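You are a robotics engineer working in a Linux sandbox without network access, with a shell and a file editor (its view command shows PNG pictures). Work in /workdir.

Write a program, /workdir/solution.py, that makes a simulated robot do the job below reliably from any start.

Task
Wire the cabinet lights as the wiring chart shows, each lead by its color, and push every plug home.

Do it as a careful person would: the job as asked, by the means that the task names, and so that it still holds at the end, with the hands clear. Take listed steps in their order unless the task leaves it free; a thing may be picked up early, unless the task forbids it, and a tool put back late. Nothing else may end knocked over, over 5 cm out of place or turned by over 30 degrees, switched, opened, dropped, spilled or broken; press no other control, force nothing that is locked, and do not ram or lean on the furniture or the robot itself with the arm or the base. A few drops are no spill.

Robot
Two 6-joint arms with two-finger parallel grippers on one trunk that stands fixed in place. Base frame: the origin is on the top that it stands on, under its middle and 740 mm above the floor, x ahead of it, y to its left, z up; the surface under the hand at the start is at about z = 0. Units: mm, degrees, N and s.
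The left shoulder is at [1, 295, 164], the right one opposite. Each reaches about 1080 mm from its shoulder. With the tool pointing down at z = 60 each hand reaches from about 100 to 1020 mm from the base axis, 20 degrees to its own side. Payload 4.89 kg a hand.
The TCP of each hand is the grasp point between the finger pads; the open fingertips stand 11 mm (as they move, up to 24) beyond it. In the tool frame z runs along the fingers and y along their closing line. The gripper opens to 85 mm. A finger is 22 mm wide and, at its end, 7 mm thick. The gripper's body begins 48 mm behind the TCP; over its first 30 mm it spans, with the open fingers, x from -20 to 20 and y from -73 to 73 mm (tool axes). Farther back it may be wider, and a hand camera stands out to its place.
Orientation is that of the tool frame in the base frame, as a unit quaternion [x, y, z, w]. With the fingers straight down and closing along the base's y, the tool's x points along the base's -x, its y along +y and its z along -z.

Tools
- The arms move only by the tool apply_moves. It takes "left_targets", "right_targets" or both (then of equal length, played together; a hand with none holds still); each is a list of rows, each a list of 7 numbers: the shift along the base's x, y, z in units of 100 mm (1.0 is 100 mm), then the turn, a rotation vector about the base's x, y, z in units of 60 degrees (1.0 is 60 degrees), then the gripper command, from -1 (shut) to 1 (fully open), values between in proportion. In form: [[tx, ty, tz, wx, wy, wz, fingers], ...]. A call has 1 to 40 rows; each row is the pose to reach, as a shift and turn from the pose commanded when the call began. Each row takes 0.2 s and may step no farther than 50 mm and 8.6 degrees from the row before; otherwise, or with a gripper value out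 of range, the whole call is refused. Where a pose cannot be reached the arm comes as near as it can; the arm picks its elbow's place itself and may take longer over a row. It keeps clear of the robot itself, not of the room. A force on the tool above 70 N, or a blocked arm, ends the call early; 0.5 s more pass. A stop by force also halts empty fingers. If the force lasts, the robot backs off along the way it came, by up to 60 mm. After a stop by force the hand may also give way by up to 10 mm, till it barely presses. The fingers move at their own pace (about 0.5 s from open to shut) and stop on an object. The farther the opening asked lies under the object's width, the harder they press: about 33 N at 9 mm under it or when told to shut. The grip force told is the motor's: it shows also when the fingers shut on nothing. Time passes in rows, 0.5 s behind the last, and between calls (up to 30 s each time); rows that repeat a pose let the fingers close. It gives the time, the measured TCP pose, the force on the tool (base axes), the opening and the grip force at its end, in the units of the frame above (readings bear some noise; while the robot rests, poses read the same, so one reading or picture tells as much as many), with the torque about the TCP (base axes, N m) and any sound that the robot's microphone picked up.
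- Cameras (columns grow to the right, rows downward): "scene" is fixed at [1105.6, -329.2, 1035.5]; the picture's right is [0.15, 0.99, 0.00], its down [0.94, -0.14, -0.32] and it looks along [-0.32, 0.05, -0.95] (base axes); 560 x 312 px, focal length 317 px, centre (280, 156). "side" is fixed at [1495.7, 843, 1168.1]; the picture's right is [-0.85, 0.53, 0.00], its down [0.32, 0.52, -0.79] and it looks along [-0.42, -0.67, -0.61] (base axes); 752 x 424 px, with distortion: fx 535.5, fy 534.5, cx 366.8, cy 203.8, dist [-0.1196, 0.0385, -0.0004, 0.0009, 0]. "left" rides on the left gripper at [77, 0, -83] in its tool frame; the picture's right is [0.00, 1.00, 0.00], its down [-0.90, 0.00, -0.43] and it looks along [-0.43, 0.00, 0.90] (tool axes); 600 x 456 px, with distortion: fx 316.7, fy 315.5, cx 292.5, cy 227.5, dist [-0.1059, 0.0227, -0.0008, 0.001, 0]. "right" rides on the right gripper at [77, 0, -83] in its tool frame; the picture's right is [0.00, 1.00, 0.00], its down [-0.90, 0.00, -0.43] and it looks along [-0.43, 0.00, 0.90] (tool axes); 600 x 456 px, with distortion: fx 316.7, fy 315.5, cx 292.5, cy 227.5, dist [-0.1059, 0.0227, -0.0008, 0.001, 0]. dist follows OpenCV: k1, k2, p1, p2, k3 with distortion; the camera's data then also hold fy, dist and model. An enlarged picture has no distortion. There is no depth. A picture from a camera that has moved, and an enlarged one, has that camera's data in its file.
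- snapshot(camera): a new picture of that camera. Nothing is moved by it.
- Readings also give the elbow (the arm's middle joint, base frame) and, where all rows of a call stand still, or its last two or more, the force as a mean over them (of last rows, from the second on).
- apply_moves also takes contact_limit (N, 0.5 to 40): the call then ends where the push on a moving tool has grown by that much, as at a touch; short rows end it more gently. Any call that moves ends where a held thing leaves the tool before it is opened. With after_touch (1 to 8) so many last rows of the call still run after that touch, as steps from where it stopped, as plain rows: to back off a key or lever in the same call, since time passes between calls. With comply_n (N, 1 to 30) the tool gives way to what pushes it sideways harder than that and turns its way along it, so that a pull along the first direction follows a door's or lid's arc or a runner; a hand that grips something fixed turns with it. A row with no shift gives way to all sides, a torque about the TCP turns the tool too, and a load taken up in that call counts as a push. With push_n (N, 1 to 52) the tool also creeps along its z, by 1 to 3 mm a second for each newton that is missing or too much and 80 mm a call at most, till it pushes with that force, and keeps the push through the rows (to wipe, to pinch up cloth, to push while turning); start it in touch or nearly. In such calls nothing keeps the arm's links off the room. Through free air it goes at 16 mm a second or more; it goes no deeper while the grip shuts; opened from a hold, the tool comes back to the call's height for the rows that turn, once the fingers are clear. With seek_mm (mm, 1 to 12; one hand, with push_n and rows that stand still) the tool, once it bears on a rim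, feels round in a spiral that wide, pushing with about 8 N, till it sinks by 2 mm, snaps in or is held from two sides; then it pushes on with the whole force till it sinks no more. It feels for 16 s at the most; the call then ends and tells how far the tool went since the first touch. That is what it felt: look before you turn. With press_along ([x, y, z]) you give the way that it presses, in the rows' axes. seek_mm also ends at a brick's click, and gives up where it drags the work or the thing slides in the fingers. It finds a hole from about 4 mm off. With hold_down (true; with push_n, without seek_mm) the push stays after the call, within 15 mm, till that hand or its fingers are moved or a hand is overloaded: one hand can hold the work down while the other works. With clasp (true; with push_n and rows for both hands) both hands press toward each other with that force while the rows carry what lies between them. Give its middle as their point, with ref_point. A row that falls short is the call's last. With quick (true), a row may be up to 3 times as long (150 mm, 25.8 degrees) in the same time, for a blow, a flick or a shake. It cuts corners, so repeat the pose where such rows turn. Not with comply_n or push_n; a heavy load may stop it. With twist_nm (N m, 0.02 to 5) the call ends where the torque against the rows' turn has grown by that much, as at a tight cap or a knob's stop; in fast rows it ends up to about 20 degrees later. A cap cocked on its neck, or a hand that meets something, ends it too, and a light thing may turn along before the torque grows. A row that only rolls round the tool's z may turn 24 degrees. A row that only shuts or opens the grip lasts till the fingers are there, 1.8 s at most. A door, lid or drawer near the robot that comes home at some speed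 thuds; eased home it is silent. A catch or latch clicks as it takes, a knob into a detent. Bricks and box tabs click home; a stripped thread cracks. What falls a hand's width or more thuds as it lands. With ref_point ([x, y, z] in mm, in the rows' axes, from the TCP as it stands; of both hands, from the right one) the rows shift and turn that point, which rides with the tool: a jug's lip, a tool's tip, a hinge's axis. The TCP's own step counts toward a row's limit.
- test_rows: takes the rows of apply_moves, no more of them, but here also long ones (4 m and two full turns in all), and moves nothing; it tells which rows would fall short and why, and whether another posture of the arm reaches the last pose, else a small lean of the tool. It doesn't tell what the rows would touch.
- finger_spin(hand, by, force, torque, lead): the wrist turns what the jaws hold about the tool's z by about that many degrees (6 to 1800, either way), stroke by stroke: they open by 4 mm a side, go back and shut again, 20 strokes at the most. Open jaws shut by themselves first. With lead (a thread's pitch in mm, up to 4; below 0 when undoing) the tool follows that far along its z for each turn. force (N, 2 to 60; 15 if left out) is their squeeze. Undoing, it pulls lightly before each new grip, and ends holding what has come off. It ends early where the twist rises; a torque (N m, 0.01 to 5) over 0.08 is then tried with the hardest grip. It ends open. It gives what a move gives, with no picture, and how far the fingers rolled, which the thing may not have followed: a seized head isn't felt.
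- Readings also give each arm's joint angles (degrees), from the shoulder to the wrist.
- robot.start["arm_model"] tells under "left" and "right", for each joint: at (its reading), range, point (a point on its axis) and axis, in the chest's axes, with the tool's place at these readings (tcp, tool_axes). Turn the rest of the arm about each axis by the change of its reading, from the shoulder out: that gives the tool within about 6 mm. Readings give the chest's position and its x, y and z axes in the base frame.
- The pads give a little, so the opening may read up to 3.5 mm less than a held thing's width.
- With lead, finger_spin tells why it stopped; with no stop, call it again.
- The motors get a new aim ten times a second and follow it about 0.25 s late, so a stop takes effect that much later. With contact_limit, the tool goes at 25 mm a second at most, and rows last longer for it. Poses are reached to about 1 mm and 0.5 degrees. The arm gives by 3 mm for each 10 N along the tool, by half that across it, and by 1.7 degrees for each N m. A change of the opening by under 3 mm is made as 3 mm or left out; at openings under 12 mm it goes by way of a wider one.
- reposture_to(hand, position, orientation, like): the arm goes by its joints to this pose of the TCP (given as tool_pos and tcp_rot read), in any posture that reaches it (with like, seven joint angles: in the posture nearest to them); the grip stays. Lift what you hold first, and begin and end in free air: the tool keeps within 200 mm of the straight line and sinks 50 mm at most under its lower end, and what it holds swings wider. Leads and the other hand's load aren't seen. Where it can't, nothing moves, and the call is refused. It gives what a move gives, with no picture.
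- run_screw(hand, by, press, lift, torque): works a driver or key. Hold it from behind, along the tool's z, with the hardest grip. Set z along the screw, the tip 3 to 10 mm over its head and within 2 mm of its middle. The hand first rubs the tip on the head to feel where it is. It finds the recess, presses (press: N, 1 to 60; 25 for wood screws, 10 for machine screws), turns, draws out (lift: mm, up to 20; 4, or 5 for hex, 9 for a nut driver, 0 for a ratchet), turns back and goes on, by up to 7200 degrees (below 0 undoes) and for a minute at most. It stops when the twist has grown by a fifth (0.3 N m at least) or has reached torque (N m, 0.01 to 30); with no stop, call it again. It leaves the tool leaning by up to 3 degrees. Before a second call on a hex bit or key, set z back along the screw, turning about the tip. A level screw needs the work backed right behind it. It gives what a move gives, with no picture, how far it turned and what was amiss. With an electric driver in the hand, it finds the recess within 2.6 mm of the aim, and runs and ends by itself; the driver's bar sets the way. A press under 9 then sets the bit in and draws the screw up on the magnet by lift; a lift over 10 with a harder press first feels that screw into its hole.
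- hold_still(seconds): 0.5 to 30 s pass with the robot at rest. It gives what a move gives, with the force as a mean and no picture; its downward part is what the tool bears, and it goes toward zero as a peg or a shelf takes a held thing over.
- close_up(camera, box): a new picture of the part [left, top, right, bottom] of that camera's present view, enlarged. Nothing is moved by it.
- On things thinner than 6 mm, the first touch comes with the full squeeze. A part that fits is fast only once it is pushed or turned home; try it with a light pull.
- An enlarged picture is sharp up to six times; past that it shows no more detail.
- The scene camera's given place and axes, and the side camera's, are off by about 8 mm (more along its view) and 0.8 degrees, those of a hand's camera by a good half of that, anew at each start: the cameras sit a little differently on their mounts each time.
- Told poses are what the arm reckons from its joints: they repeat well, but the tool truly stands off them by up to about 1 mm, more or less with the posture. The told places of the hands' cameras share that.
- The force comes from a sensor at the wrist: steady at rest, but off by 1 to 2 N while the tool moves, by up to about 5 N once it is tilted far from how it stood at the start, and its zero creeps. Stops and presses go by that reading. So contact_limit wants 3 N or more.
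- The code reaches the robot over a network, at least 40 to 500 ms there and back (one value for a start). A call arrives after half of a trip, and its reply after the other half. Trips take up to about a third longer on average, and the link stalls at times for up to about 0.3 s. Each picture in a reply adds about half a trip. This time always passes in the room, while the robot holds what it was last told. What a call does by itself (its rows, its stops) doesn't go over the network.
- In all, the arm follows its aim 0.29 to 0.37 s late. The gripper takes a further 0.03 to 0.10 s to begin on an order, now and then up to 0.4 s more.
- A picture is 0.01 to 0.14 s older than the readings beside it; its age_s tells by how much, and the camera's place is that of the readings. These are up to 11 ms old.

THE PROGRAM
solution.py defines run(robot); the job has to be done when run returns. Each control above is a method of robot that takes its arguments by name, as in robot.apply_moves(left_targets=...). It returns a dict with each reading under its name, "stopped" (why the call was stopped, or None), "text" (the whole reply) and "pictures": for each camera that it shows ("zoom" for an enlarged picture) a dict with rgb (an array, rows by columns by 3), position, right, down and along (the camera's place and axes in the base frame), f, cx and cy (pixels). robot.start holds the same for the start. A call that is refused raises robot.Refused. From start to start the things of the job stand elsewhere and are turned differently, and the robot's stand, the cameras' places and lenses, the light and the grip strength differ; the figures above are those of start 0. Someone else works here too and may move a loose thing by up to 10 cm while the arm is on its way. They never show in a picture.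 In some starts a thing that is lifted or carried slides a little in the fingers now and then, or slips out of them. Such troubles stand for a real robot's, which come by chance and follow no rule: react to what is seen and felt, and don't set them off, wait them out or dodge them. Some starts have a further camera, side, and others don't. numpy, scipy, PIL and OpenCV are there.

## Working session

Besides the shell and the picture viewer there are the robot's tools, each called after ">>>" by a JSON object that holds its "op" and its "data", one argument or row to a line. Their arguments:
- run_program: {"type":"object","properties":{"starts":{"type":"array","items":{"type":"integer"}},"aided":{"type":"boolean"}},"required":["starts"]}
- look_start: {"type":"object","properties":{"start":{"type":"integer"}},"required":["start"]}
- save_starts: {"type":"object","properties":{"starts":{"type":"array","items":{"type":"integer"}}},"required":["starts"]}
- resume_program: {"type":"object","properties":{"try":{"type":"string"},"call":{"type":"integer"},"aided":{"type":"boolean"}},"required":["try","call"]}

Start 0 reads:
time_s: 0.0
left_tool_pos: [560.0, 37.6, 344.0]
left_tcp_rot: [0.0, 1.0, 0.0, 0.0]
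left_contact_force: [0.0, 0.0, 0.0]
left_moment: [0.0, 0.0, 0.0]
left_opening: 85.1
left_gripper_force: 0.0
left_joint angles: [25.1, 16.9, 0.0, 70.9, 87.8, 90.0, 25.1]
left_elbow: [168.0, 361.0, 570.9]
right_tool_pos: [536.8, -455.2, 286.5]
right_tcp_rot: [0.001, 1.0, 0.002, -0.001]
right_contact_force: [0.0, 0.0, 0.0]
right_moment: [0.0, 0.0, 0.0]
right_opening: 85.1
right_gripper_force: 0.0
right_joint angles: [-20.6, -3.8, 0.0, 102.5, 98.6, 89.9, -20.5]
right_elbow: [36.1, -403.2, 588.1]
chest position: [-0.1, 0.0, 163.9]
chest axes: [[1.0, 0.0004, 0.0], [-0.0004, 1.0, 0.0], [0.0, 0.0, 1.0]]
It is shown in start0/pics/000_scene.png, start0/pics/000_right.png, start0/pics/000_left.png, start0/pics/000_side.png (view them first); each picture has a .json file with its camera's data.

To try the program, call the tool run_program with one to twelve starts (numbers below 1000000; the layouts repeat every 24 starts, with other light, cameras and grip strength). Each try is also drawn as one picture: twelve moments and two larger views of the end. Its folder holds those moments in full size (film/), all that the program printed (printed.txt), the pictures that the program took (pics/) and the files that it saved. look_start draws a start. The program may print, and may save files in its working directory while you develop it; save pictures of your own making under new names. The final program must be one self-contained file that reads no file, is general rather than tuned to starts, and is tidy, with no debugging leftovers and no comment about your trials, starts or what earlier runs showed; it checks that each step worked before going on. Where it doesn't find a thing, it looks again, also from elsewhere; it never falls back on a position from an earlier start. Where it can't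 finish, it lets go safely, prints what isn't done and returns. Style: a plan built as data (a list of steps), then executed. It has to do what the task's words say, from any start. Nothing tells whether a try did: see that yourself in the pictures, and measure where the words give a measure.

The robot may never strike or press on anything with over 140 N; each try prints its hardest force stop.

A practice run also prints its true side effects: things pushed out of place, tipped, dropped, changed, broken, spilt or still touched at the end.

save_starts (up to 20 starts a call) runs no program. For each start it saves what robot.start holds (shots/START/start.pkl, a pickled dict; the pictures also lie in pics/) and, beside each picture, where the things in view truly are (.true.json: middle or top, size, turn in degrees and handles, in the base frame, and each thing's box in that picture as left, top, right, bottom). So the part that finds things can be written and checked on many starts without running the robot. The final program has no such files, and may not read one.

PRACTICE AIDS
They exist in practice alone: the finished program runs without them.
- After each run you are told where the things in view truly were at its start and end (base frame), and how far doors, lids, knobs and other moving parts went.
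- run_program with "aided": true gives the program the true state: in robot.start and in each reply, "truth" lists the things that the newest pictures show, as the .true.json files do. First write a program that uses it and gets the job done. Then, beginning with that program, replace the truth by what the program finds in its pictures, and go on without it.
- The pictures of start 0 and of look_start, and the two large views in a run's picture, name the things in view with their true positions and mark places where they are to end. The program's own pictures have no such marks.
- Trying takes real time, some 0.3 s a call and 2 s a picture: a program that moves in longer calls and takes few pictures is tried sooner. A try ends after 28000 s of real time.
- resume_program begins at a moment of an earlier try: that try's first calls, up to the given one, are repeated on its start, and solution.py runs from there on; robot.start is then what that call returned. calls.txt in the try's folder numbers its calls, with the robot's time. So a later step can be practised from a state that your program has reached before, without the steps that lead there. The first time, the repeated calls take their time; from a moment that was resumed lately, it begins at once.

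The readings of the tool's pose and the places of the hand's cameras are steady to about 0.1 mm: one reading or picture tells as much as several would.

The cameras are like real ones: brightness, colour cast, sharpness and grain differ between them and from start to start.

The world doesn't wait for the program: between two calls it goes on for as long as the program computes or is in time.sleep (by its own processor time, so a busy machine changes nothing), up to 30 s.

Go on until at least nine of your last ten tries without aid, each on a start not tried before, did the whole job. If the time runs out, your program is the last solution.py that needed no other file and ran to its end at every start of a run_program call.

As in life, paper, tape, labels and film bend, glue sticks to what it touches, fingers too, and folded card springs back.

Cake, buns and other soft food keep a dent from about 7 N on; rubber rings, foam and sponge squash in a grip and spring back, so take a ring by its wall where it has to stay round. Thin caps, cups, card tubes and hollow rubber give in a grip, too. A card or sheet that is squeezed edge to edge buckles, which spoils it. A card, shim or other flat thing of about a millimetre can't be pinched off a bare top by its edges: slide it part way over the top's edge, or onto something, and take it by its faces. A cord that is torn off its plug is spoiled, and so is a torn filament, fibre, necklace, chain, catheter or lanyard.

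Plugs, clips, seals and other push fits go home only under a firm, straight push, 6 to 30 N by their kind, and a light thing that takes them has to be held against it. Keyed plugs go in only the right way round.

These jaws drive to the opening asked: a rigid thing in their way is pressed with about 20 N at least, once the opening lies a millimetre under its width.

```bash
cd /workdir; ls -laR . | head -60; cat start0/pics/*.json; nproc; free -g; python3 -c "import cv2, scipy, numpy; print(cv2.__version__, scipy.__version__, numpy.__version__)"
```

```text
.:
total 16
drwxr-xr-x  4 agent agent 4096 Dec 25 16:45 .
drwxr-xr-x 22 root  root  4096 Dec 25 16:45 ..
drwxr-xr-x  2 agent agent 4096 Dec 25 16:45 pics
drwxr-xr-x  3 agent agent 4096 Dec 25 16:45 start0

./pics:
total 8
drwxr-xr-x 2 agent agent 4096 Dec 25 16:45 .
drwxr-xr-x 4 agent agent 4096 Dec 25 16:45 ..

./start0:
total 12
drwxr-xr-x 3 agent agent 4096 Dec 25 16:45 .
drwxr-xr-x 4 agent agent 4096 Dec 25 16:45 ..
drwxr-xr-x 2 agent agent 4096 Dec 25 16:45 pics

./start0/pics:
total 1696
drwxr-xr-x 2 agent agent   4096 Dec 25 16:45 .
drwxr-xr-x 3 agent agent   4096 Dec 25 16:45 ..
-rw-r--r-- 1 agent agent    271 Jan  1  1970 000_left.json
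-rw-r--r-- 1 agent agent 430240 Jan  1  1970 000_left.png
-rw-r--r-- 1 agent agent    271 Jan  1  1970 000_right.json
-rw-r--r-- 1 agent agent 444241 Jan  1  1970 000_right.png
-rw-r--r-- 1 agent agent    196 Jan  1  1970 000_scene.json
-rw-r--r-- 1 agent agent 247786 Jan  1  1970 000_scene.png
-rw-r--r-- 1 agent agent    275 Jan  1  1970 000_side.json
-rw-r--r-- 1 agent agent 580364 Jan  1  1970 000_side.png
{"position": [483.0, 37.8, 426.8], "right": [0.0005, 1.0, -0.0004], "down": [0.9026, -0.0003, 0.4305], "along": [0.4305, -0.0007, -0.9026], "f": 316.7, "cx": 292.5, "cy": 227.5, "fy": 315.5, "dist": [-0.1059, 0.0227, -0.0008, 0.001, 0], "model": "radial", "age_s": 0.044}{"position": [460.6, -454.4, 369.0], "right": [0.0021, 1.0, 0.0035], "down": [0.9034, -0.0034, 0.4289], "along": [0.4289, 0.0022, -0.9034], "f": 316.7, "cx": 292.5, "cy": 227.5, "fy": 315.5, "dist": [-0.1059, 0.0227, -0.0008, 0.001, 0], "model": "radial", "age_s": 0.036}{"position": [1105.6, -329.2, 1035.5], "right": [0.1466, 0.9892, 0.0], "down": [0.9358, -0.1387, -0.3241], "along": [-0.3206, 0.0475, -0.946], "f": 317.0, "cx": 280.0, "cy": 156.0, "age_s": 0.033}{"position": [1495.7, 843.0, 1168.1], "right": [-0.8482, 0.5297, 0.0], "down": [0.3235, 0.518, -0.7919], "along": [-0.4194, -0.6717, -0.6107], "f": 535.5, "cx": 366.8, "cy": 203.8, "fy": 534.5, "dist": [-0.1196, 0.0385, -0.0004, 0.0009, 0], "model": "radial", "age_s": 0.023}2
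               total        used        free      shared  buff/cache   available
Mem:               3           0           3           0           0           3
Swap:              0           0           0
4.12.0 1.16.1 2.3.5
```

View /workdir/start0/pics/000_scene.png

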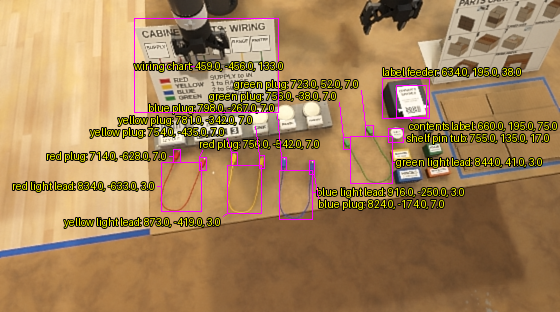

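View /workdir/start0/pics/000_right.png

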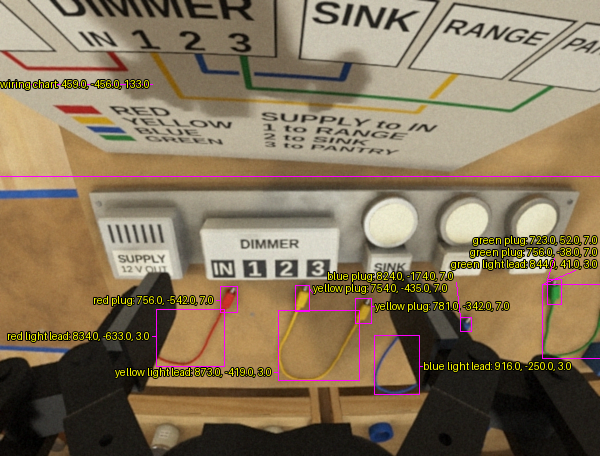

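View /workdir/start0/pics/000_left.png

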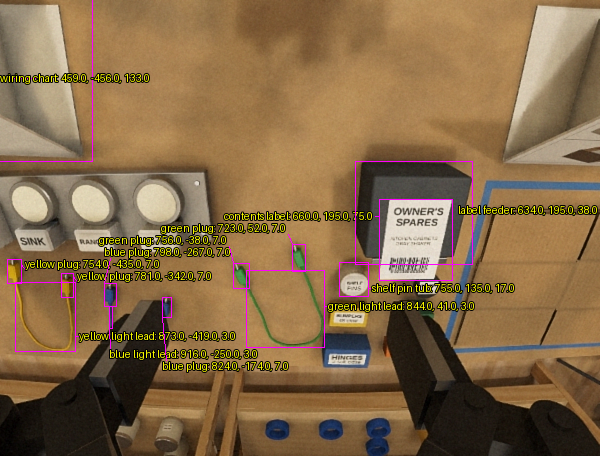

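View /workdir/start0/pics/000_side.png

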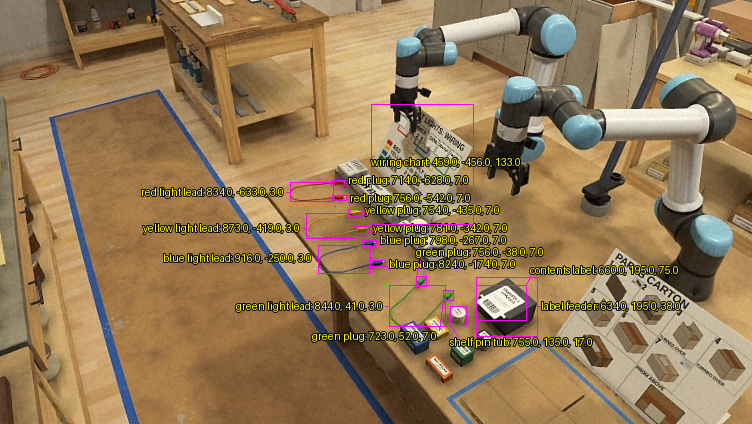

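>>> {"op": "save_starts", "data": {
  "starts": [0,1,2,3,4,5,6,7,8,9,10,11]
}}

```text
shots/0: start.pkl, pics/000_scene.true.json, pics/000_right.true.json, pics/000_left.true.json, pics/000_side.true.json
shots/1: start.pkl, pics/000_scene.true.json, pics/000_right.true.json, pics/000_left.true.json, pics/000_side.true.json
shots/2: start.pkl, pics/000_scene.true.json, pics/000_right.true.json, pics/000_left.true.json, pics/000_side.true.json
shots/3: start.pkl, pics/000_scene.true.json, pics/000_right.true.json, pics/000_left.true.json, pics/000_side.true.json
shots/4: start.pkl, pics/000_scene.true.json, pics/000_right.true.json, pics/000_left.true.json, pics/000_side.true.json
shots/5: start.pkl, pics/000_scene.true.json, pics/000_right.true.json, pics/000_left.true.json, pics/000_side.true.json
shots/6: start.pkl, pics/000_scene.true.json, pics/000_right.true.json, pics/000_left.true.json, pics/000_side.true.json
shots/7: start.pkl, pics/000_scene.true.json, pics/000_right.true.json, pics/000_left.true.json, pics/000_side.true.json
shots/8: start.pkl, pics/000_scene.true.json, pics/000_right.true.json, pics/000_left.true.json, pics/000_side.true.json
shots/9: start.pkl, pics/000_scene.true.json, pics/000_right.true.json, pics/000_left.true.json, pics/000_side.true.json
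shots/10: start.pkl, pics/000_scene.true.json, pics/000_right.true.json, pics/000_left.true.json, pics/000_side.true.json
shots/11: start.pkl, pics/000_scene.true.json, pics/000_right.true.json, pics/000_left.true.json, pics/000_side.true.json
```

```bash
cd /workdir; ls -R shots/0; cat shots/0/pics/000_scene.true.json; python3 -c "
import pickle
s=pickle.load(open('shots/0/start.pkl','rb'))
for k,v in s.items():
    if k=='pictures':
        for c,p in v.items(): print(c,{a:(b.shape if hasattr(b,'shape') and a=='rgb' else b) for a,b in p.items()})
    else: print(k,':',v)
"
```

```text
shots/0:
pics
start.pkl

shots/0/pics:
000_left.json
000_left.png
000_left.true.json
000_right.json
000_right.png
000_right.true.json
000_scene.json
000_scene.png
000_scene.true.json
000_side.json
000_side.png
000_side.true.json
{"time_s": 0.0, "things": [{"name": "red light lead", "centre": [834.0, -633.0, 3.0], "corners": [[734.0, -638.0, 7.0], [875.0, -686.0, 2.0], [902.0, -628.0, 2.0], [776.0, -552.0, 7.0]], "top_z": 7.0, "box": [161, 162, 201, 211]}, {"name": "red plug", "centre": [714.0, -628.0, 7.0], "size": [14.0, 14.0, 48.0], "yaw": 64.0, "tilt": 90, "foot_top_z": [0.0, 14.0], "box": [173, 149, 180, 162]}, {"name": "red plug", "centre": [756.0, -542.0, 7.0], "size": [14.0, 14.0, 48.0], "yaw": 64.0, "tilt": 90, "foot_top_z": [0.0, 14.0], "box": [199, 157, 206, 170]}, {"name": "yellow light lead", "centre": [873.0, -419.0, 3.0], "corners": [[775.0, -441.0, 7.0], [922.0, -463.0, 2.0], [940.0, -406.0, 2.0], [802.0, -348.0, 7.0]], "top_z": 7.0, "box": [227, 165, 261, 213]}, {"name": "yellow plug", "centre": [754.0, -435.0, 7.0], "size": [14.0, 14.0, 48.0], "yaw": 74.0, "tilt": 90, "foot_top_z": [0.0, 14.0], "box": [231, 152, 237, 165]}, {"name": "yellow plug", "centre": [781.0, -342.0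, 7.0], "size": [14.0, 14.0, 48.0], "yaw": 74.0, "tilt": 90, "foot_top_z": [0.0, 14.0], "box": [259, 155, 264, 168]}, {"name": "blue light lead", "centre": [916.0, -250.0, 3.0], "corners": [[819.0, -273.0, 7.0], [966.0, -295.0, 2.0], [982.0, -238.0, 2.0], [845.0, -180.0, 7.0]], "top_z": 7.0, "box": [279, 170, 312, 219]}, {"name": "blue plug", "centre": [798.0, -267.0, 7.0], "size": [14.0, 14.0, 48.0], "yaw": 74.0, "tilt": 90, "foot_top_z": [0.0, 14.0], "box": [281, 157, 286, 170]}, {"name": "blue plug", "centre": [824.0, -174.0, 7.0], "size": [14.0, 14.0, 48.0], "yaw": 74.0, "tilt": 90, "foot_top_z": [0.0, 14.0], "box": [309, 160, 314, 174]}, {"name": "green light lead", "centre": [844.0, 41.0, 3.0], "corners": [[743.0, 59.0, 7.0], [776.0, -31.0, 7.0], [905.0, 18.0, 2.0], [887.0, 90.0, 2.0]], "top_z": 7.0, "box": [350, 136, 392, 183]}, {"name": "green plug", "centre": [756.0, -38.0, 7.0], "size": [14.0, 14.0, 48.0], "yaw": 109.0, "tilt": 90, "foot_top_z": [0.0, 14.0], "box": [343, 137, 350, 149]}, {"name": "green plug", "centre": [723.0, 52.0, 7.0], "size": [14.0, 14.0, 48.0], "yaw": 109.0, "tilt": 90, "foot_top_z": [0.0, 14.0], "box": [365, 125, 373, 136]}, {"name": "wiring chart", "centre": [459.0, -456.0, 133.0], "size": [420.0, 188.0, 265.0], "yaw": 86.0, "tilt": 0, "foot_top_z": [0.0, 265.0], "box": [134, 18, 278, 112]}, {"name": "contents label", "centre": [660.0, 195.0, 75.0], "size": [76.0, 114.0, 0.0], "yaw": 90.0, "tilt": 0, "foot_top_z": [75.0, 76.0], "box": [396, 85, 426, 117]}, {"name": "label feeder", "centre": [634.0, 195.0, 38.0], "size": [120.0, 118.0, 75.0], "yaw": 90.0, "tilt": 0, "foot_top_z": [0.0, 75.0], "box": [382, 78, 429, 118]}, {"name": "shelf pin tub", "centre": [755.0, 135.0, 17.0], "size": [41.0, 41.0, 34.0], "yaw": 90.0, "tilt": 0, "foot_top_z":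 [0.0, 34.0], "box": [388, 128, 403, 142]}]}stopped : None
text : time_s: 0.0
left_tool_pos: [560.0, 37.6, 344.0]
left_tcp_rot: [0.0, 1.0, 0.0, 0.0]
left_contact_force: [0.0, 0.0, 0.0]
left_moment: [0.0, 0.0, 0.0]
left_opening: 85.1
left_gripper_force: 0.0
left_joint angles: [25.1, 16.9, 0.0, 70.9, 87.8, 90.0, 25.1]
left_elbow: [168.0, 361.0, 570.9]
right_tool_pos: [536.8, -455.2, 286.5]
right_tcp_rot: [0.001, 1.0, 0.002, -0.001]
right_contact_force: [0.0, 0.0, 0.0]
right_moment: [0.0, 0.0, 0.0]
right_opening: 85.1
right_gripper_force: 0.0
right_joint angles: [-20.6, -3.8, 0.0, 102.5, 98.6, 89.9, -20.5]
right_elbow: [36.1, -403.2, 588.1]
chest position: [-0.1, 0.0, 163.9]
chest axes: [[1.0, 0.0004, 0.0], [-0.0004, 1.0, 0.0], [0.0, 0.0, 1.0]]
time_s : 0.0
left_tool_pos : [560.0, 37.6, 344.0]
left_tcp_rot : [0.0, 1.0, 0.0, 0.0]
left_contact_force : [0.0, 0.0, 0.0]
left_moment : [0.0, 0.0, 0.0]
left_opening : 85.1
left_gripper_force : 0.0
left_joint angles : [25.1, 16.9, 0.0, 70.9, 87.8, 90.0, 25.1]
left_elbow : [168.0, 361.0, 570.9]
right_tool_pos : [536.8, -455.2, 286.5]
right_tcp_rot : [0.001, 1.0, 0.002, -0.001]
right_contact_force : [0.0, 0.0, 0.0]
right_moment : [0.0, 0.0, 0.0]
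right_opening : 85.1
right_gripper_force : 0.0
right_joint angles : [-20.6, -3.8, 0.0, 102.5, 98.6, 89.9, -20.5]
right_elbow : [36.1, -403.2, 588.1]
chest position : [-0.1, 0.0, 163.9]
chest axes : [[1.0, 0.0004, 0.0], [-0.0004, 1.0, 0.0], [0.0, 0.0, 1.0]]
scene {'position': array([1105.6, -329.2, 1035.5]), 'right': array([0.1466, 0.9892, 0.    ]), 'down': array([ 0.9358, -0.1387, -0.3241]), 'along': array([-0.3206,  0.0475, -0.946 ]), 'f': 317.0, 'cx': 280.0, 'cy': 156.0, 'age_s': 0.033, 'rgb': (312, 560, 3)}
right {'position': array([ 460.6, -454.4,  369. ]), 'right': array([0.0021, 1.    , 0.0035]), 'down': array([ 0.9034, -0.0034,  0.4289]), 'along': array([ 0.4289,  0.0022, -0.9034]), 'f': 316.7, 'cx': 292.5, 'cy': 227.5, 'fy': 315.5, 'dist': array([-0.1059,  0.0227, -0.0008,  0.001 ,  0.    ]), 'model': 'radial', 'age_s': 0.036, 'rgb': (456, 600, 3)}
left {'position': array([483. ,  37.8, 426.8]), 'right': array([ 5.e-04,  1.e+00, -4.e-04]), 'down': array([ 9.026e-01, -3.000e-04,  4.305e-01]), 'along': array([ 4.305e-01, -7.000e-04, -9.026e-01]), 'f': 316.7, 'cx': 292.5, 'cy': 227.5, 'fy': 315.5, 'dist': array([-0.1059,  0.0227, -0.0008,  0.001 ,  0.    ]), 'model': 'radial', 'age_s': 0.044, 'rgb': (456, 600, 3)}
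side {'position': array([1495.7,  843. , 1168.1]), 'right': array([-0.8482,  0.5297,  0.    ]), 'down': array([ 0.3235,  0.518 , -0.7919]), 'along': array([-0.4194, -0.6717, -0.6107]), 'f': 535.5, 'cx': 366.8, 'cy': 203.8, 'fy': 534.5, 'dist': array([-0.1196,  0.0385, -0.0004,  0.0009,  0.    ]), 'model': 'radial', 'age_s': 0.023, 'rgb': (424, 752, 3)}
arm_model : {'left': {'at': [25.14, 16.86, 0.0, 70.93, 87.83, 89.97, 25.1], 'range': [[-170.0, 170.0], [-95.0, 112.0], [0.0, 0.0], [2.0, 164.0], [-66.0, 273.0], [-170.0, 170.0], [-175.0, 175.0]], 'point': [[60.0, 420.0, 0.0], [1.4, 295.1, 0.0], [1.4, 295.1, 0.0], [168.6, 361.3, 406.8], [523.2, 194.9, 421.9], [469.3, 80.0, 421.9], [559.9, 37.4, 322.0]], 'axis': [[0.0, 0.0, -1.0], [0.4248, 0.9053, 0.0], [0.0, 0.0, 0.0], [0.4248, 0.9053, 0.0], [-0.4248, -0.9053, 0.0], [0.9053, -0.4248, 0.0007], [-0.0004, 0.0009, 1.0]], 'slides': [False, False, False, False, False, False, False], 'tcp': [559.9, 37.3, 180.0], 'tool_axes': [[-1.0, 0.0007, -0.0004], [0.0007, 1.0, -0.0009], [0.0004, -0.0009, -1.0]]}, 'right': {'at': [-20.59, -3.82, 0.0, 102.52, 98.56, 89.85, -20.46], 'range': [[-170.0, 170.0], [-95.0, 112.0], [0.0, 0.0], [2.0, 164.0], [-66.0, 273.0], [-170.0, 170.0], [-175.0, 175.0]], 'point': [[60.0, -420.0, 0.0], [108.5, -290.8, 0.0], [108.5, -290.8, 0.0], [36.0, -403.5, 424.1], [398.7, -539.8, 364.8], [443.4, -420.9, 364.8], [536.8, -455.7, 264.5]], 'axis': [[0.0, 0.0, 1.0], [0.3517, 0.9361, 0.0], [0.0, 0.0, 0.0], [0.3517, 0.9361, 0.0], [-0.3517, -0.9361, 0.0], [-0.9361, 0.3517, 0.0025], [-0.0015, 0.0033, -1.0]], 'slides': [False, False, False, False, False, False, False], 'tcp': [536.6, -455.3, 122.5], 'tool_axes': [[-1.0, 0.0023, 0.0015], [0.0023, 1.0, 0.0033], [-0.0015, 0.0033, -1.0]]}}
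```

>>> {"op": "save_starts", "data": {
  "starts": [12,13,14,15,16,17,18,19,20,21,22,23]
}}

```text
shots/12: start.pkl, pics/000_scene.true.json, pics/000_right.true.json, pics/000_left.true.json, pics/000_side.true.json
shots/13: start.pkl, pics/000_scene.true.json, pics/000_right.true.json, pics/000_left.true.json, pics/000_side.true.json
shots/14: start.pkl, pics/000_scene.true.json, pics/000_right.true.json, pics/000_left.true.json, pics/000_side.true.json
shots/15: start.pkl, pics/000_scene.true.json, pics/000_right.true.json, pics/000_left.true.json, pics/000_side.true.json
shots/16: start.pkl, pics/000_scene.true.json, pics/000_right.true.json, pics/000_left.true.json, pics/000_side.true.json
shots/17: start.pkl, pics/000_scene.true.json, pics/000_right.true.json, pics/000_left.true.json, pics/000_side.true.json
shots/18: start.pkl, pics/000_scene.true.json, pics/000_right.true.json, pics/000_left.true.json, pics/000_side.true.json
shots/19: start.pkl, pics/000_scene.true.json, pics/000_right.true.json, pics/000_left.true.json, pics/000_side.true.json
shots/20: start.pkl, pics/000_scene.true.json, pics/000_right.true.json, pics/000_left.true.json, pics/000_side.true.json
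shots/21: start.pkl, pics/000_scene.true.json, pics/000_right.true.json, pics/000_left.true.json, pics/000_side.true.json
shots/22: start.pkl, pics/000_scene.true.json, pics/000_right.true.json, pics/000_left.true.json, pics/000_side.true.json
shots/23: start.pkl, pics/000_scene.true.json, pics/000_right.true.json, pics/000_left.true.json, pics/000_side.true.json
```

```bash
cd /workdir; mkdir -p dev; cat > dev/mont.py <<'E'
import pickle,sys,cv2,numpy as np
def load(i): return pickle.load(open(f'/workdir/shots/{i}/start.pkl','rb'))
cam=sys.argv[1]; a=int(sys.argv[2]); b=int(sys.argv[3]); n=int(sys.argv[4])
ims=[]
for i in range(a,b):
    s=load(i)
    if cam not in s['pictures']: continue
    im=s['pictures'][cam]['rgb'][:,:,::-1].copy()
    cv2.putText(im,str(i),(5,20),0,0.7,(0,0,255),2)
    ims.append(im)
H=max(i.shape[0] for i in ims);W=max(i.shape[1] for i in ims)
ims=[cv2.copyMakeBorder(i,0,H-i.shape[0],0,W-i.shape[1],0) for i in ims]
while len(ims)%n: ims.append(ims[0]*0)
cv2.imwrite(sys.argv[5],np.vstack([np.hstack(ims[k:k+n]) for k in range(0,len(ims),n)]))
E
python3 dev/mont.py scene 0 12 3 dev/m1.png; python3 dev/mont.py scene 12 24 3 dev/m2.png
python3 - <<'E'
import pickle,json,glob
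for i in range(24):
    s=pickle.load(open(f'/workdir/shots/{i}/start.pkl','rb'))
    th={}
    for f in glob.glob(f'/workdir/shots/{i}/pics/*.true.json'):
        for t in json.load(open(f))['things']:
            th[(t['name'],tuple(t['centre']))]=t
    print(i,list(s['pictures']),[s['pictures'][c]['rgb'].shape[:2] for c in s['pictures']],s['left_tool_pos'],s['right_tool_pos'],s['chest position'],s['pictures']['scene']['position'],s['pictures']['scene']['f'],s['pictures']['left']['f'])
    print('    ',[(k[0].replace(' plug',''),[int(x) for x in k[1][:2]],t.get('yaw')) for k,t in th.items() if 'plug' in k[0] or 'chart' in k[0]])
E
```

```text
0 ['scene', 'right', 'left', 'side'] [(312, 560), (456, 600), (456, 600), (424, 752)] [560.0, 37.6, 344.0] [536.8, -455.2, 286.5] [-0.1, 0.0, 163.9] [1105.6 -329.2 1035.5] 317.0 316.7
     [('red', [714, -628], 64.0), ('red', [756, -542], 64.0), ('yellow', [754, -435], 74.0), ('yellow', [781, -342], 74.0), ('blue', [798, -267], 74.0), ('blue', [824, -174], 74.0), ('green', [756, -38], 109.0), ('green', [723, 52], 109.0), ('wiring chart', [459, -456], 86.0)]
1 ['scene', 'right', 'left', 'side'] [(312, 560), (456, 600), (456, 600), (424, 752)] [388.2, 16.0, 373.0] [436.6, -455.5, 353.2] [-0.1, 0.1, 164.0] [1273.1 -124.  1409.7] 380.0 316.7
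     [('red', [825, -639], 76.0), ('red', [848, -546], 76.0), ('yellow', [818, -490], 75.0), ('yellow', [843, -397], 75.0), ('blue', [896, -245], 100.0), ('blue', [880, -148], 99.0), ('green', [812, -191], 111.0), ('green', [777, -101], 111.0), ('wiring chart', [482, -428], 92.0)]
2 ['scene', 'right', 'left', 'side'] [(312, 560), (456, 600), (456, 600), (424, 752)] [474.9, -2.7, 295.3] [491.1, -497.7, 370.6] [0.1, 0.0, 163.9] [ 894.7 -365.9 1103.5] 325.5 316.7
     [('red', [818, -674], 103.0), ('red', [796, -581], 103.0), ('yellow', [803, -465], 124.0), ('yellow', [749, -386], 124.0), ('blue', [815, -309], 66.0), ('blue', [855, -222], 66.0), ('green', [809, -157], 108.0), ('green', [778, -66], 108.0), ('wiring chart', [450, -528], 83.0)]
3 ['scene', 'right', 'left', 'side'] [(312, 560), (456, 600), (456, 600), (424, 752)] [474.4, -11.1, 269.9] [653.5, -281.5, 271.9] [-0.1, 0.2, 163.9] [ 903.7 -473.7 1440.1] 357.0 316.7
     [('red', [691, -717], 59.0), ('red', [740, -635], 59.0), ('yellow', [712, -503], 86.0), ('yellow', [719, -407], 86.0), ('blue', [809, -312], 114.0), ('blue', [770, -225], 114.0), ('green', [740, -110], 79.0), ('green', [758, -15], 79.0), ('wiring chart', [404, -490], 89.0)]
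4 ['scene', 'right', 'left', 'side'] [(312, 560), (456, 600), (456, 600), (424, 752)] [560.9, -2.0, 323.6] [499.3, -434.7, 321.1] [-0.0, 0.2, 163.9] [1034.5 -394.3 1040.8] 237.5 316.7
     [('red', [819, -589], 95.0), ('red', [812, -493], 95.0), ('yellow', [830, -414], 97.0), ('yellow', [814, -318], 101.0), ('blue', [919, -322], 79.0), ('blue', [945, -226], 74.0), ('green', [802, -109], 112.0), ('green', [765, -20], 113.0), ('wiring chart', [515, -407], 89.0)]
5 ['scene', 'right', 'left', 'side'] [(312, 560), (456, 600), (456, 600), (424, 752)] [387.7, -25.0, 362.6] [476.1, -579.3, 328.9] [-0.0, -0.1, 164.0] [ 741.7 -515.8 1164.1] 361.1 316.7
     [('red', [765, -695], 67.0), ('red', [803, -607], 67.0), ('yellow', [838, -478], 122.0), ('yellow', [786, -396], 122.0), ('blue', [856, -366], 88.0), ('blue', [860, -270], 88.0), ('green', [837, -154], 113.0), ('green', [799, -66], 113.0), ('wiring chart', [508, -496], 90.0)]
6 ['scene', 'right', 'left', 'side'] [(312, 560), (456, 600), (456, 600), (424, 752)] [560.6, 18.8, 301.8] [390.4, -402.9, 271.9] [-0.0, 0.1, 164.2] [ 695.5 -103.4 1111.8] 300.4 316.7
     [('red', [789, -655], 105.0), ('red', [764, -563], 105.0), ('yellow', [824, -468], 113.0), ('yellow', [787, -380], 113.0), ('blue', [912, -268], 99.0), ('blue', [897, -173], 99.0), ('green', [789, -24], 117.0), ('green', [745, 61], 117.0), ('wiring chart', [480, -440], 82.0)]
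7 ['scene', 'right', 'left', 'side'] [(312, 560), (456, 600), (456, 600), (424, 752)] [471.1, -60.8, 290.3] [492.7, -578.4, 288.8] [0.0, 0.1, 164.0] [1114.6 -372.7 1026.3] 340.3 316.7
     [('red', [712, -700], 64.0), ('red', [754, -614], 64.0), ('yellow', [711, -489], 58.0), ('yellow', [761, -408], 58.0), ('blue', [741, -345], 89.0), ('blue', [743, -249], 89.0), ('green', [768, -126], 57.0), ('green', [820, -45], 57.0), ('wiring chart', [458, -435], 84.0)]
8 ['scene', 'right', 'left', 'side'] [(312, 560), (456, 600), (456, 600), (424, 752)] [556.9, 67.4, 278.9] [517.1, -414.8, 356.5] [-0.1, 0.1, 164.1] [1176.1 -290.2 1009.3] 310.6 316.7
     [('red', [809, -584], 66.0), ('red', [848, -496], 66.0), ('yellow', [782, -437], 89.0), ('yellow', [783, -341], 89.0), ('blue', [865, -302], 121.0), ('blue', [815, -220], 121.0), ('green', [765, -34], 60.0), ('green', [812, 49], 60.0), ('wiring chart', [531, -419], 93.0)]
9 ['scene', 'right', 'left', 'side'] [(312, 560), (456, 600), (456, 600), (424, 752)] [388.5, -1.5, 366.1] [492.4, -394.8, 332.9] [-0.1, -0.1, 163.8] [ 899.9 -380.8 1146.5] 256.1 316.7
     [('red', [909, -605], 93.0), ('red', [904, -509], 93.0), ('yellow', [816, -467], 80.0), ('yellow', [833, -373], 80.0), ('blue', [915, -280], 96.0), ('blue', [904, -185], 96.0), ('green', [734, -16], 79.0), ('green', [751, 78], 79.0), ('wiring chart', [576, -384], 89.0)]
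10 ['scene', 'right', 'left', 'side'] [(312, 560), (456, 600), (456, 600), (424, 752)] [388.1, 7.5, 360.8] [470.2, -434.8, 270.7] [0.1, -0.0, 164.0] [ 992.  -395.4 1079.3] 233.3 316.7
     [('red', [780, -581], 103.0), ('red', [759, -488], 102.0), ('yellow', [722, -440], 81.0), ('yellow', [739, -346], 80.0), ('blue', [785, -238], 59.0), ('blue', [834, -155], 59.0), ('green', [729, -63], 97.0), ('green', [717, 33], 97.0), ('wiring chart', [465, -355], 92.0)]
11 ['scene', 'right', 'left', 'side'] [(312, 560), (456, 600), (456, 600), (424, 752)] [472.6, -44.8, 272.9] [653.7, -282.6, 272.3] [-0.0, -0.0, 164.0] [1007.4 -383.6 1023.7] 287.5 316.7
     [('red', [668, -633], 92.0), ('red', [665, -537], 92.0), ('yellow', [751, -495], 110.0), ('yellow', [718, -405], 110.0), ('blue', [733, -288], 109.0), ('blue', [701, -198], 109.0), ('green', [773, -186], 94.0), ('green', [765, -90], 95.0), ('wiring chart', [431, -460], 87.0)]
12 ['scene', 'right', 'left', 'side'] [(312, 560), (456, 600), (456, 600), (424, 752)] [384.0, -59.7, 346.4] [451.8, -652.3, 328.8] [-0.0, 0.0, 163.8] [1049.7 -425.4 1105.3] 264.7 316.7
     [('red', [717, -760], 58.0), ('red', [768, -679], 58.0), ('yellow', [711, -559], 73.0), ('yellow', [739, -467], 73.0), ('blue', [823, -376], 80.0), ('blue', [839, -281], 80.0), ('green', [795, -133], 81.0), ('green', [810, -38], 81.0), ('wiring chart', [462, -512], 89.0)]
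13 ['scene', 'right', 'left', 'side'] [(312, 560), (456, 600), (456, 600), (424, 752)] [559.9, 31.8, 267.6] [561.3, -518.9, 325.1] [-0.1, 0.2, 164.0] [1100.7 -488.8 1005.3] 264.5 316.7
     [('red', [821, -560], 85.0), ('red', [831, -464], 85.0), ('yellow', [750, -500], 101.0), ('yellow', [732, -406], 101.0), ('blue', [787, -288], 108.0), ('blue', [757, -197], 108.0), ('green', [757, -145], 99.0), ('green', [741, -50], 99.0), ('wiring chart', [479, -458], 93.0)]
14 ['scene', 'right', 'left', 'side'] [(312, 560), (456, 600), (456, 600), (424, 752)] [473.4, -38.1, 292.1] [530.7, -555.8, 376.0] [-0.2, -0.1, 164.1] [1126.8 -399.7 1019.5] 287.1 316.7
     [('red', [741, -623], 73.0), ('red', [769, -531], 73.0), ('yellow', [743, -467], 101.0), ('yellow', [725, -373], 101.0), ('blue', [838, -354], 74.0), ('blue', [865, -261], 74.0), ('green', [740, -166], 59.0), ('green', [789, -84], 59.0), ('wiring chart', [450, -516], 93.0)]
15 ['scene', 'right', 'left', 'side'] [(312, 560), (456, 600), (456, 600), (424, 752)] [385.6, -50.3, 370.9] [358.8, -517.6, 303.4] [0.1, 0.1, 164.0] [1033.9 -398.3 1120.1] 267.3 316.7
     [('red', [719, -778], 92.0), ('red', [716, -682], 92.0), ('yellow', [719, -572], 63.0), ('yellow', [763, -487], 63.0), ('blue', [774, -420], 75.0), ('blue', [798, -328], 75.0), ('green', [624, -156], 107.0), ('green', [596, -64], 107.0), ('wiring chart', [425, -553], 100.0)]
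16 ['scene', 'right', 'left', 'side'] [(312, 560), (456, 600), (456, 600), (424, 752)] [473.0, 40.5, 297.7] [419.1, -465.3, 301.2] [-0.0, -0.0, 164.0] [ 970.9   -5.2 1054.5] 258.2 316.7
     [('red', [781, -653], 87.0), ('red', [787, -557], 87.0), ('yellow', [851, -492], 108.0), ('yellow', [821, -401], 108.0), ('blue', [781, -273], 65.0), ('blue', [822, -186], 65.0), ('green', [719, -12], 123.0), ('green', [666, 68], 123.0), ('wiring chart', [507, -423], 100.0)]
17 ['scene', 'right', 'left', 'side'] [(312, 560), (456, 600), (456, 600), (424, 752)] [474.3, -18.9, 285.8] [517.9, -607.6, 278.7] [-0.1, 0.1, 164.0] [ 931.5 -152.5 1114.8] 302.9 316.7
     [('red', [879, -498], 98.0), ('red', [853, -405], 103.0), ('yellow', [835, -448], 82.0), ('yellow', [898, -353], 84.0), ('blue', [782, -277], 57.0), ('blue', [835, -197], 57.0), ('green', [752, -24], 96.0), ('green', [743, 72], 96.0), ('wiring chart', [490, -461], 76.0)]
18 ['scene', 'right', 'left', 'side'] [(312, 560), (456, 600), (456, 600), (424, 752)] [560.8, 25.3, 339.5] [438.5, -554.2, 364.7] [-0.1, -0.0, 163.9] [1164.  -225.4 1058.8] 268.2 316.7
     [('red', [835, -660], 75.0), ('red', [859, -567], 75.0), ('yellow', [784, -543], 88.0), ('yellow', [787, -447], 88.0), ('blue', [861, -361], 93.0), ('blue', [857, -265], 93.0), ('green', [867, -135], 105.0), ('green', [843, -42], 105.0), ('wiring chart', [497, -460], 77.0)]
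19 ['scene', 'right', 'left', 'side'] [(312, 560), (456, 600), (456, 600), (424, 752)] [553.4, 91.9, 349.4] [500.6, -531.1, 350.3] [0.1, 0.1, 163.9] [ 814.7 -315.1 1099.6] 280.7 316.7
     [('red', [841, -513], 69.0), ('red', [876, -424], 69.0), ('yellow', [776, -378], 82.0), ('yellow', [788, -283], 83.0), ('blue', [854, -226], 100.0), ('blue', [838, -131], 100.0), ('green', [830, -11], 110.0), ('green', [796, 79], 110.0), ('wiring chart', [491, -396], 81.0)]
20 ['scene', 'right', 'left', 'side'] [(312, 560), (456, 600), (456, 600), (424, 752)] [473.9, -30.7, 284.4] [653.4, -281.2, 283.8] [0.0, -0.0, 164.0] [1175.4 -369.2 1404.2] 428.6 316.7
     [('red', [742, -687], 81.0), ('red', [757, -592], 81.0), ('yellow', [734, -544], 79.0), ('yellow', [752, -450], 79.0), ('blue', [803, -380], 87.0), ('blue', [809, -284], 87.0), ('green', [823, -232], 95.0), ('green', [814, -136], 95.0)]
21 ['scene', 'right', 'left', 'side'] [(312, 560), (456, 600), (456, 600), (424, 752)] [388.0, -15.0, 357.0] [440.0, -462.4, 375.4] [0.1, -0.0, 164.0] [1017.5 -548.8 1083.1] 226.5 316.7
     [('red', [776, -660], 109.0), ('red', [745, -569], 109.0), ('yellow', [821, -603], 99.0), ('yellow', [810, -508], 98.0), ('blue', [713, -292], 75.0), ('blue', [737, -199], 75.0), ('green', [881, -164], 97.0), ('green', [870, -68], 97.0), ('wiring chart', [447, -457], 82.0)]
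22 ['scene', 'right', 'left', 'side'] [(312, 560), (456, 600), (456, 600), (424, 752)] [434.4, 453.0, 291.6] [652.8, -281.6, 291.4] [-0.1, 0.1, 164.1] [ 903.2  -58.4 1272.5] 398.5 316.7
     [('red', [690, -663], 79.0), ('red', [709, -569], 77.0), ('yellow', [720, -509], 53.0), ('yellow', [780, -433], 52.0), ('blue', [692, -286], 105.0), ('blue', [667, -193], 105.0), ('green', [604, -90], 80.0), ('green', [620, 4], 80.0), ('wiring chart', [419, -426], 96.0)]
23 ['scene', 'right', 'left', 'side'] [(312, 560), (456, 600), (456, 600), (424, 752)] [560.4, 27.3, 338.7] [526.4, -413.7, 318.8] [0.0, 0.0, 164.0] [1143.3 -465.5 1062.2] 244.1 316.7
     [('red', [833, -691], 85.0), ('red', [842, -596], 85.0), ('yellow', [851, -447], 113.0), ('yellow', [815, -358], 113.0), ('blue', [857, -278], 71.0), ('blue', [869, -189], 72.0), ('green', [848, -30], 51.0), ('green', [908, 45], 51.0), ('wiring chart', [566, -496], 90.0)]
```

View /workdir/dev/m1.png

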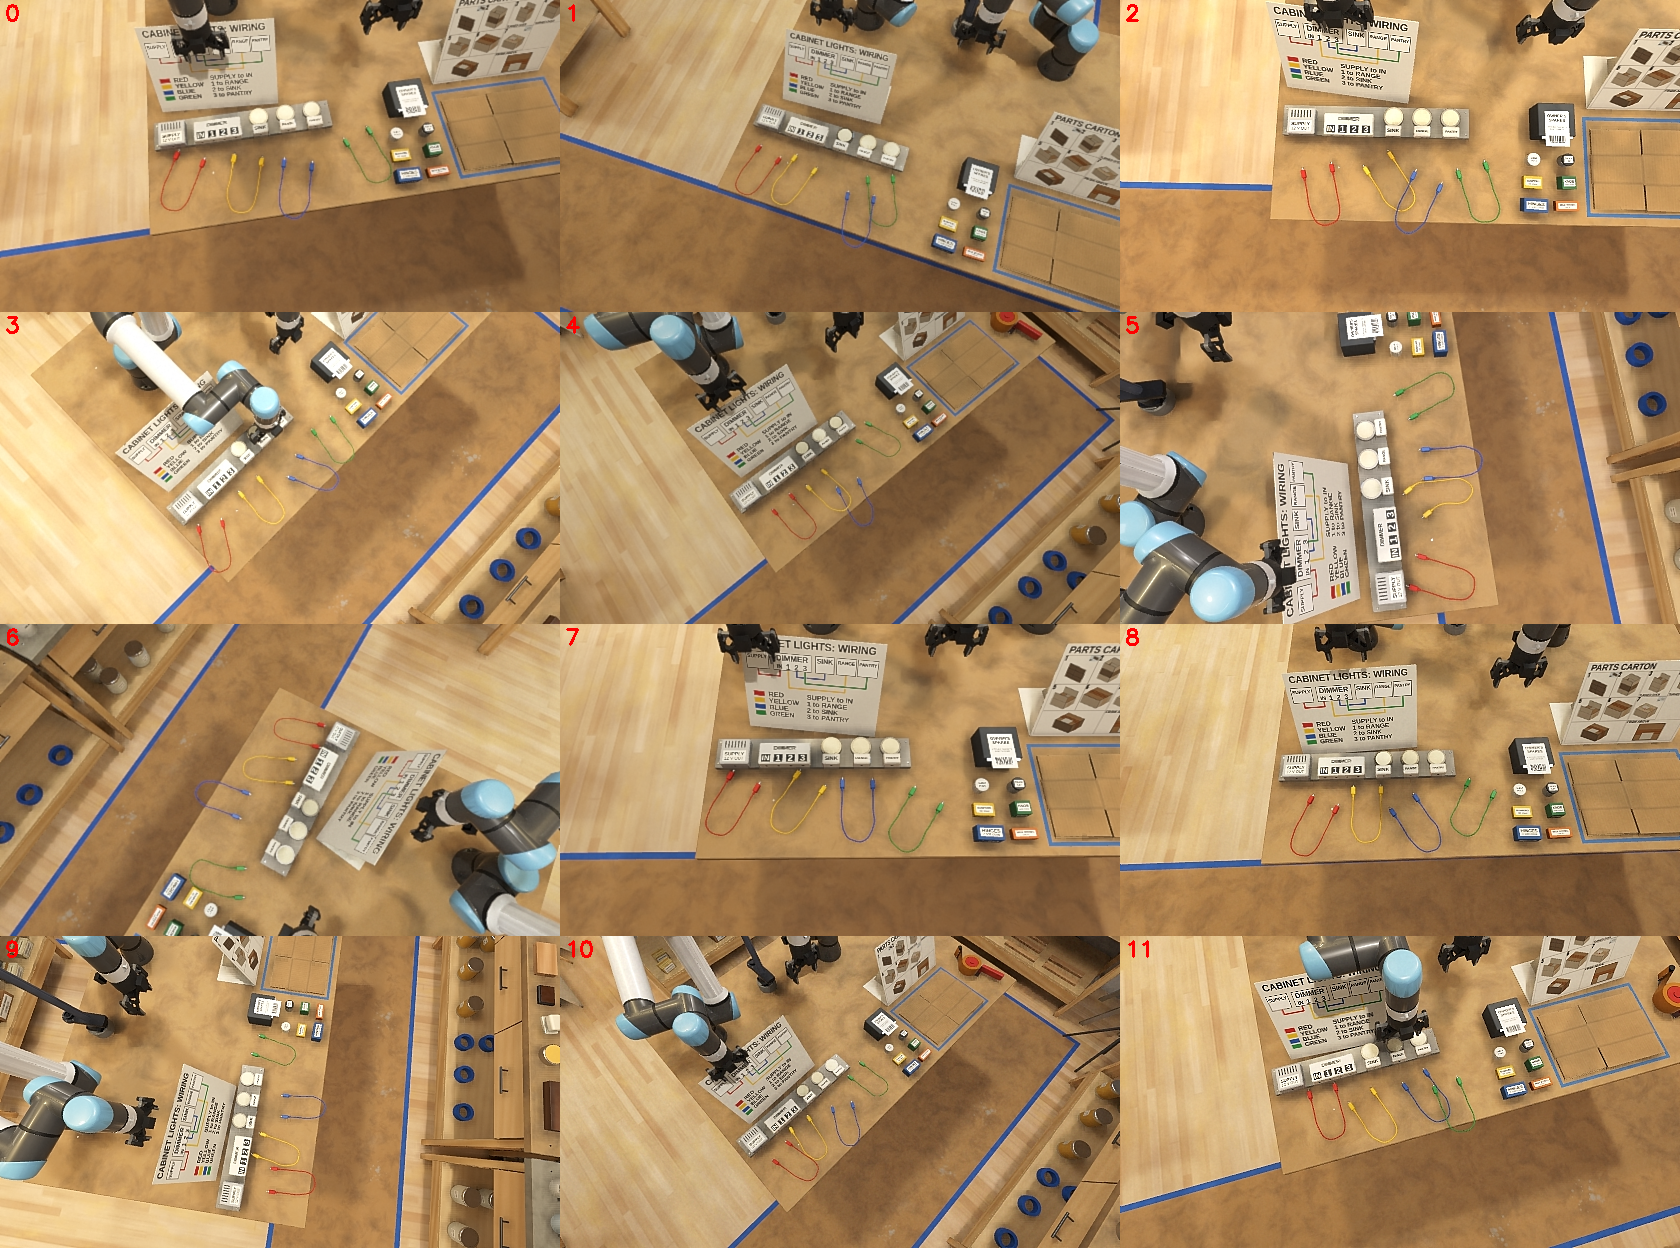

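View /workdir/dev/m2.png

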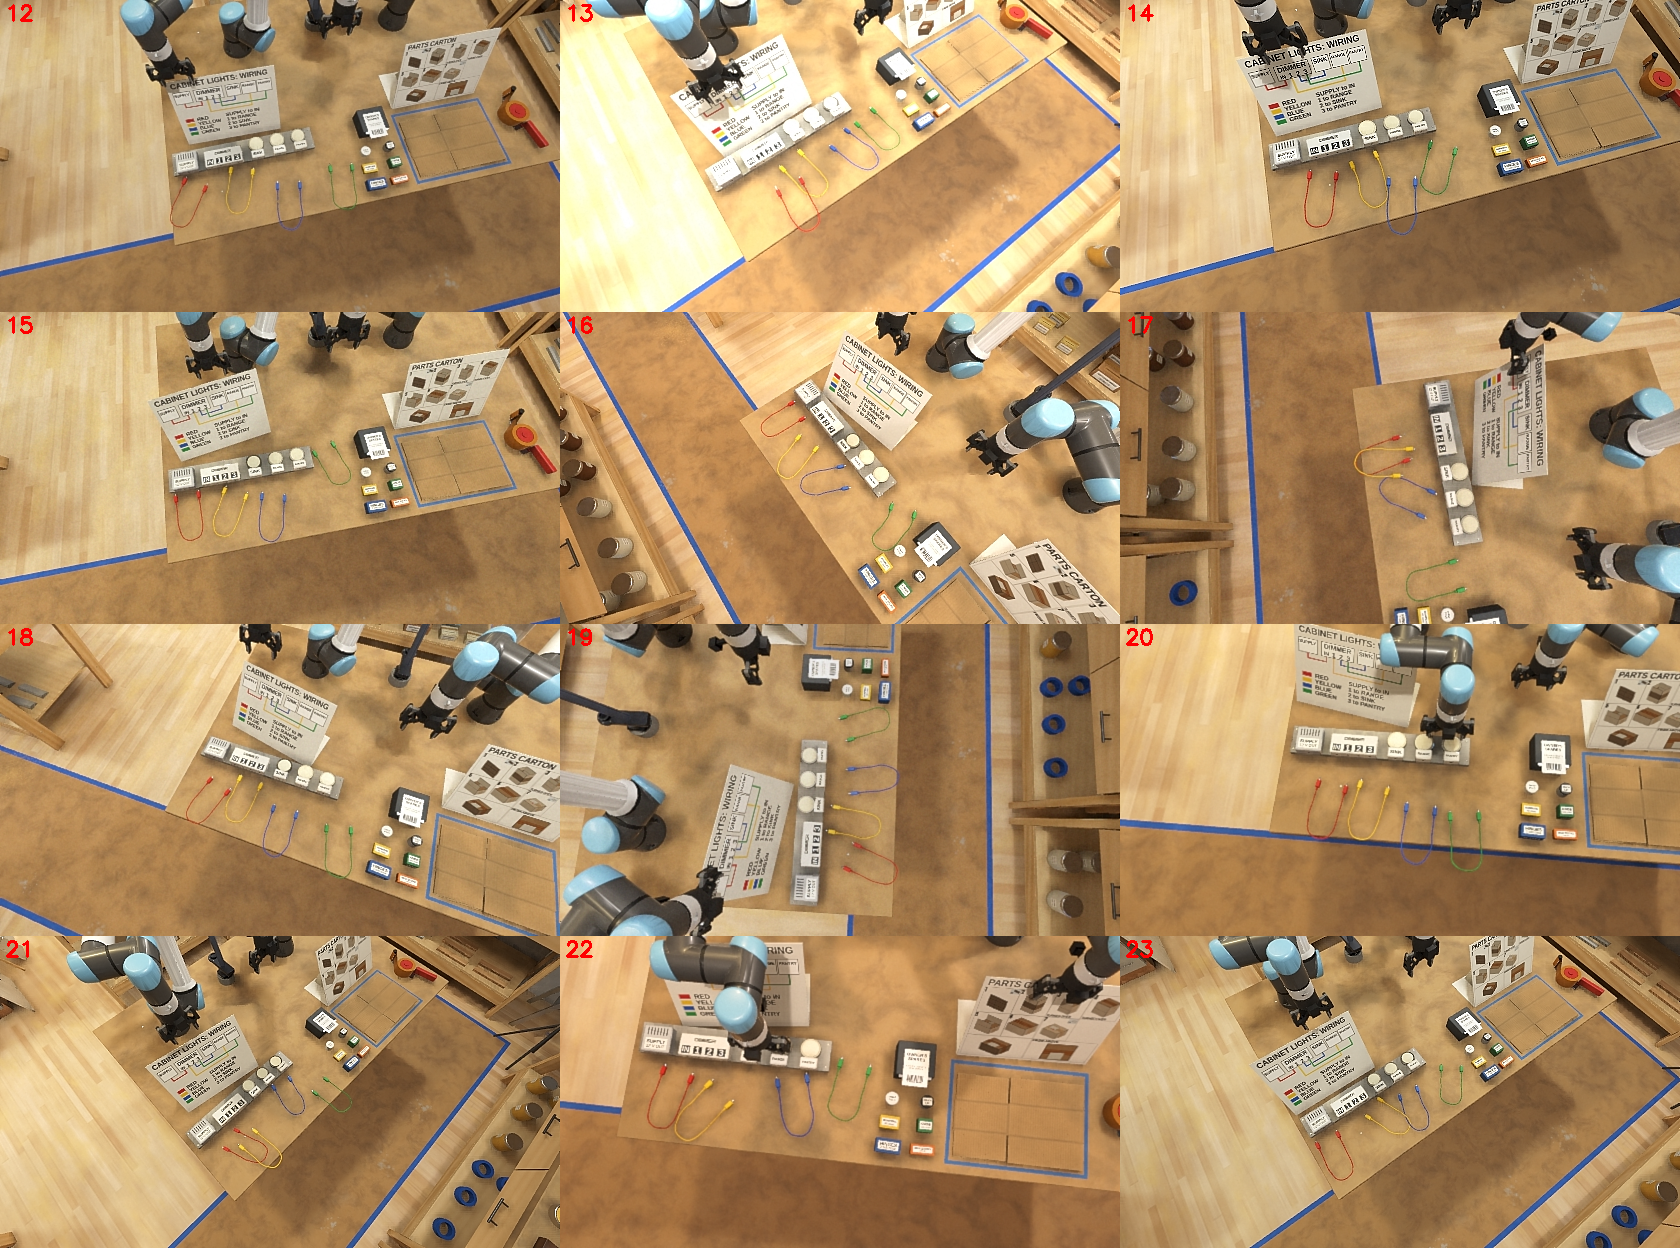

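```bash
cd /workdir; cat > solution.py <<'E'
import numpy as np, pickle, cv2
from scipy.spatial.transform import Rotation as Rot
def run(robot):
    out={}
    def save(name,r,cam):
        p=r['pictures'][cam]; out[name]=p
        cv2.imwrite(name+'.png',p['rgb'][:,:,::-1])
    r=robot.close_up(camera='side',box=[280,100,480,280]); save('side1',r,'zoom'); print(r['text']); print({k:v for k,v in r['pictures']['zoom'].items() if k!='rgb'})
    r=robot.close_up(camera='scene',box=[130,10,340,130]); save('scene1',r,'zoom')
    r=robot.close_up(camera='scene',box=[140,90,400,230]); save('scene2',r,'zoom')
    r=robot.close_up(camera='right',box=[200,260,400,400]); save('right1',r,'zoom')
    print({k:v for k,v in r['pictures']['zoom'].items() if k!='rgb'})
    # roll the hand by 180 and look back
    for sign in (1,-1):
        rows=[[2.8,0,0,0,0,sign*3*(i+1)/4,1] for i in range(4)]
        print(robot.test_rows(right_targets=rows)['text'])
    pickle.dump(out,open('out.pkl','wb'))
E
```

```text
(no output)
```

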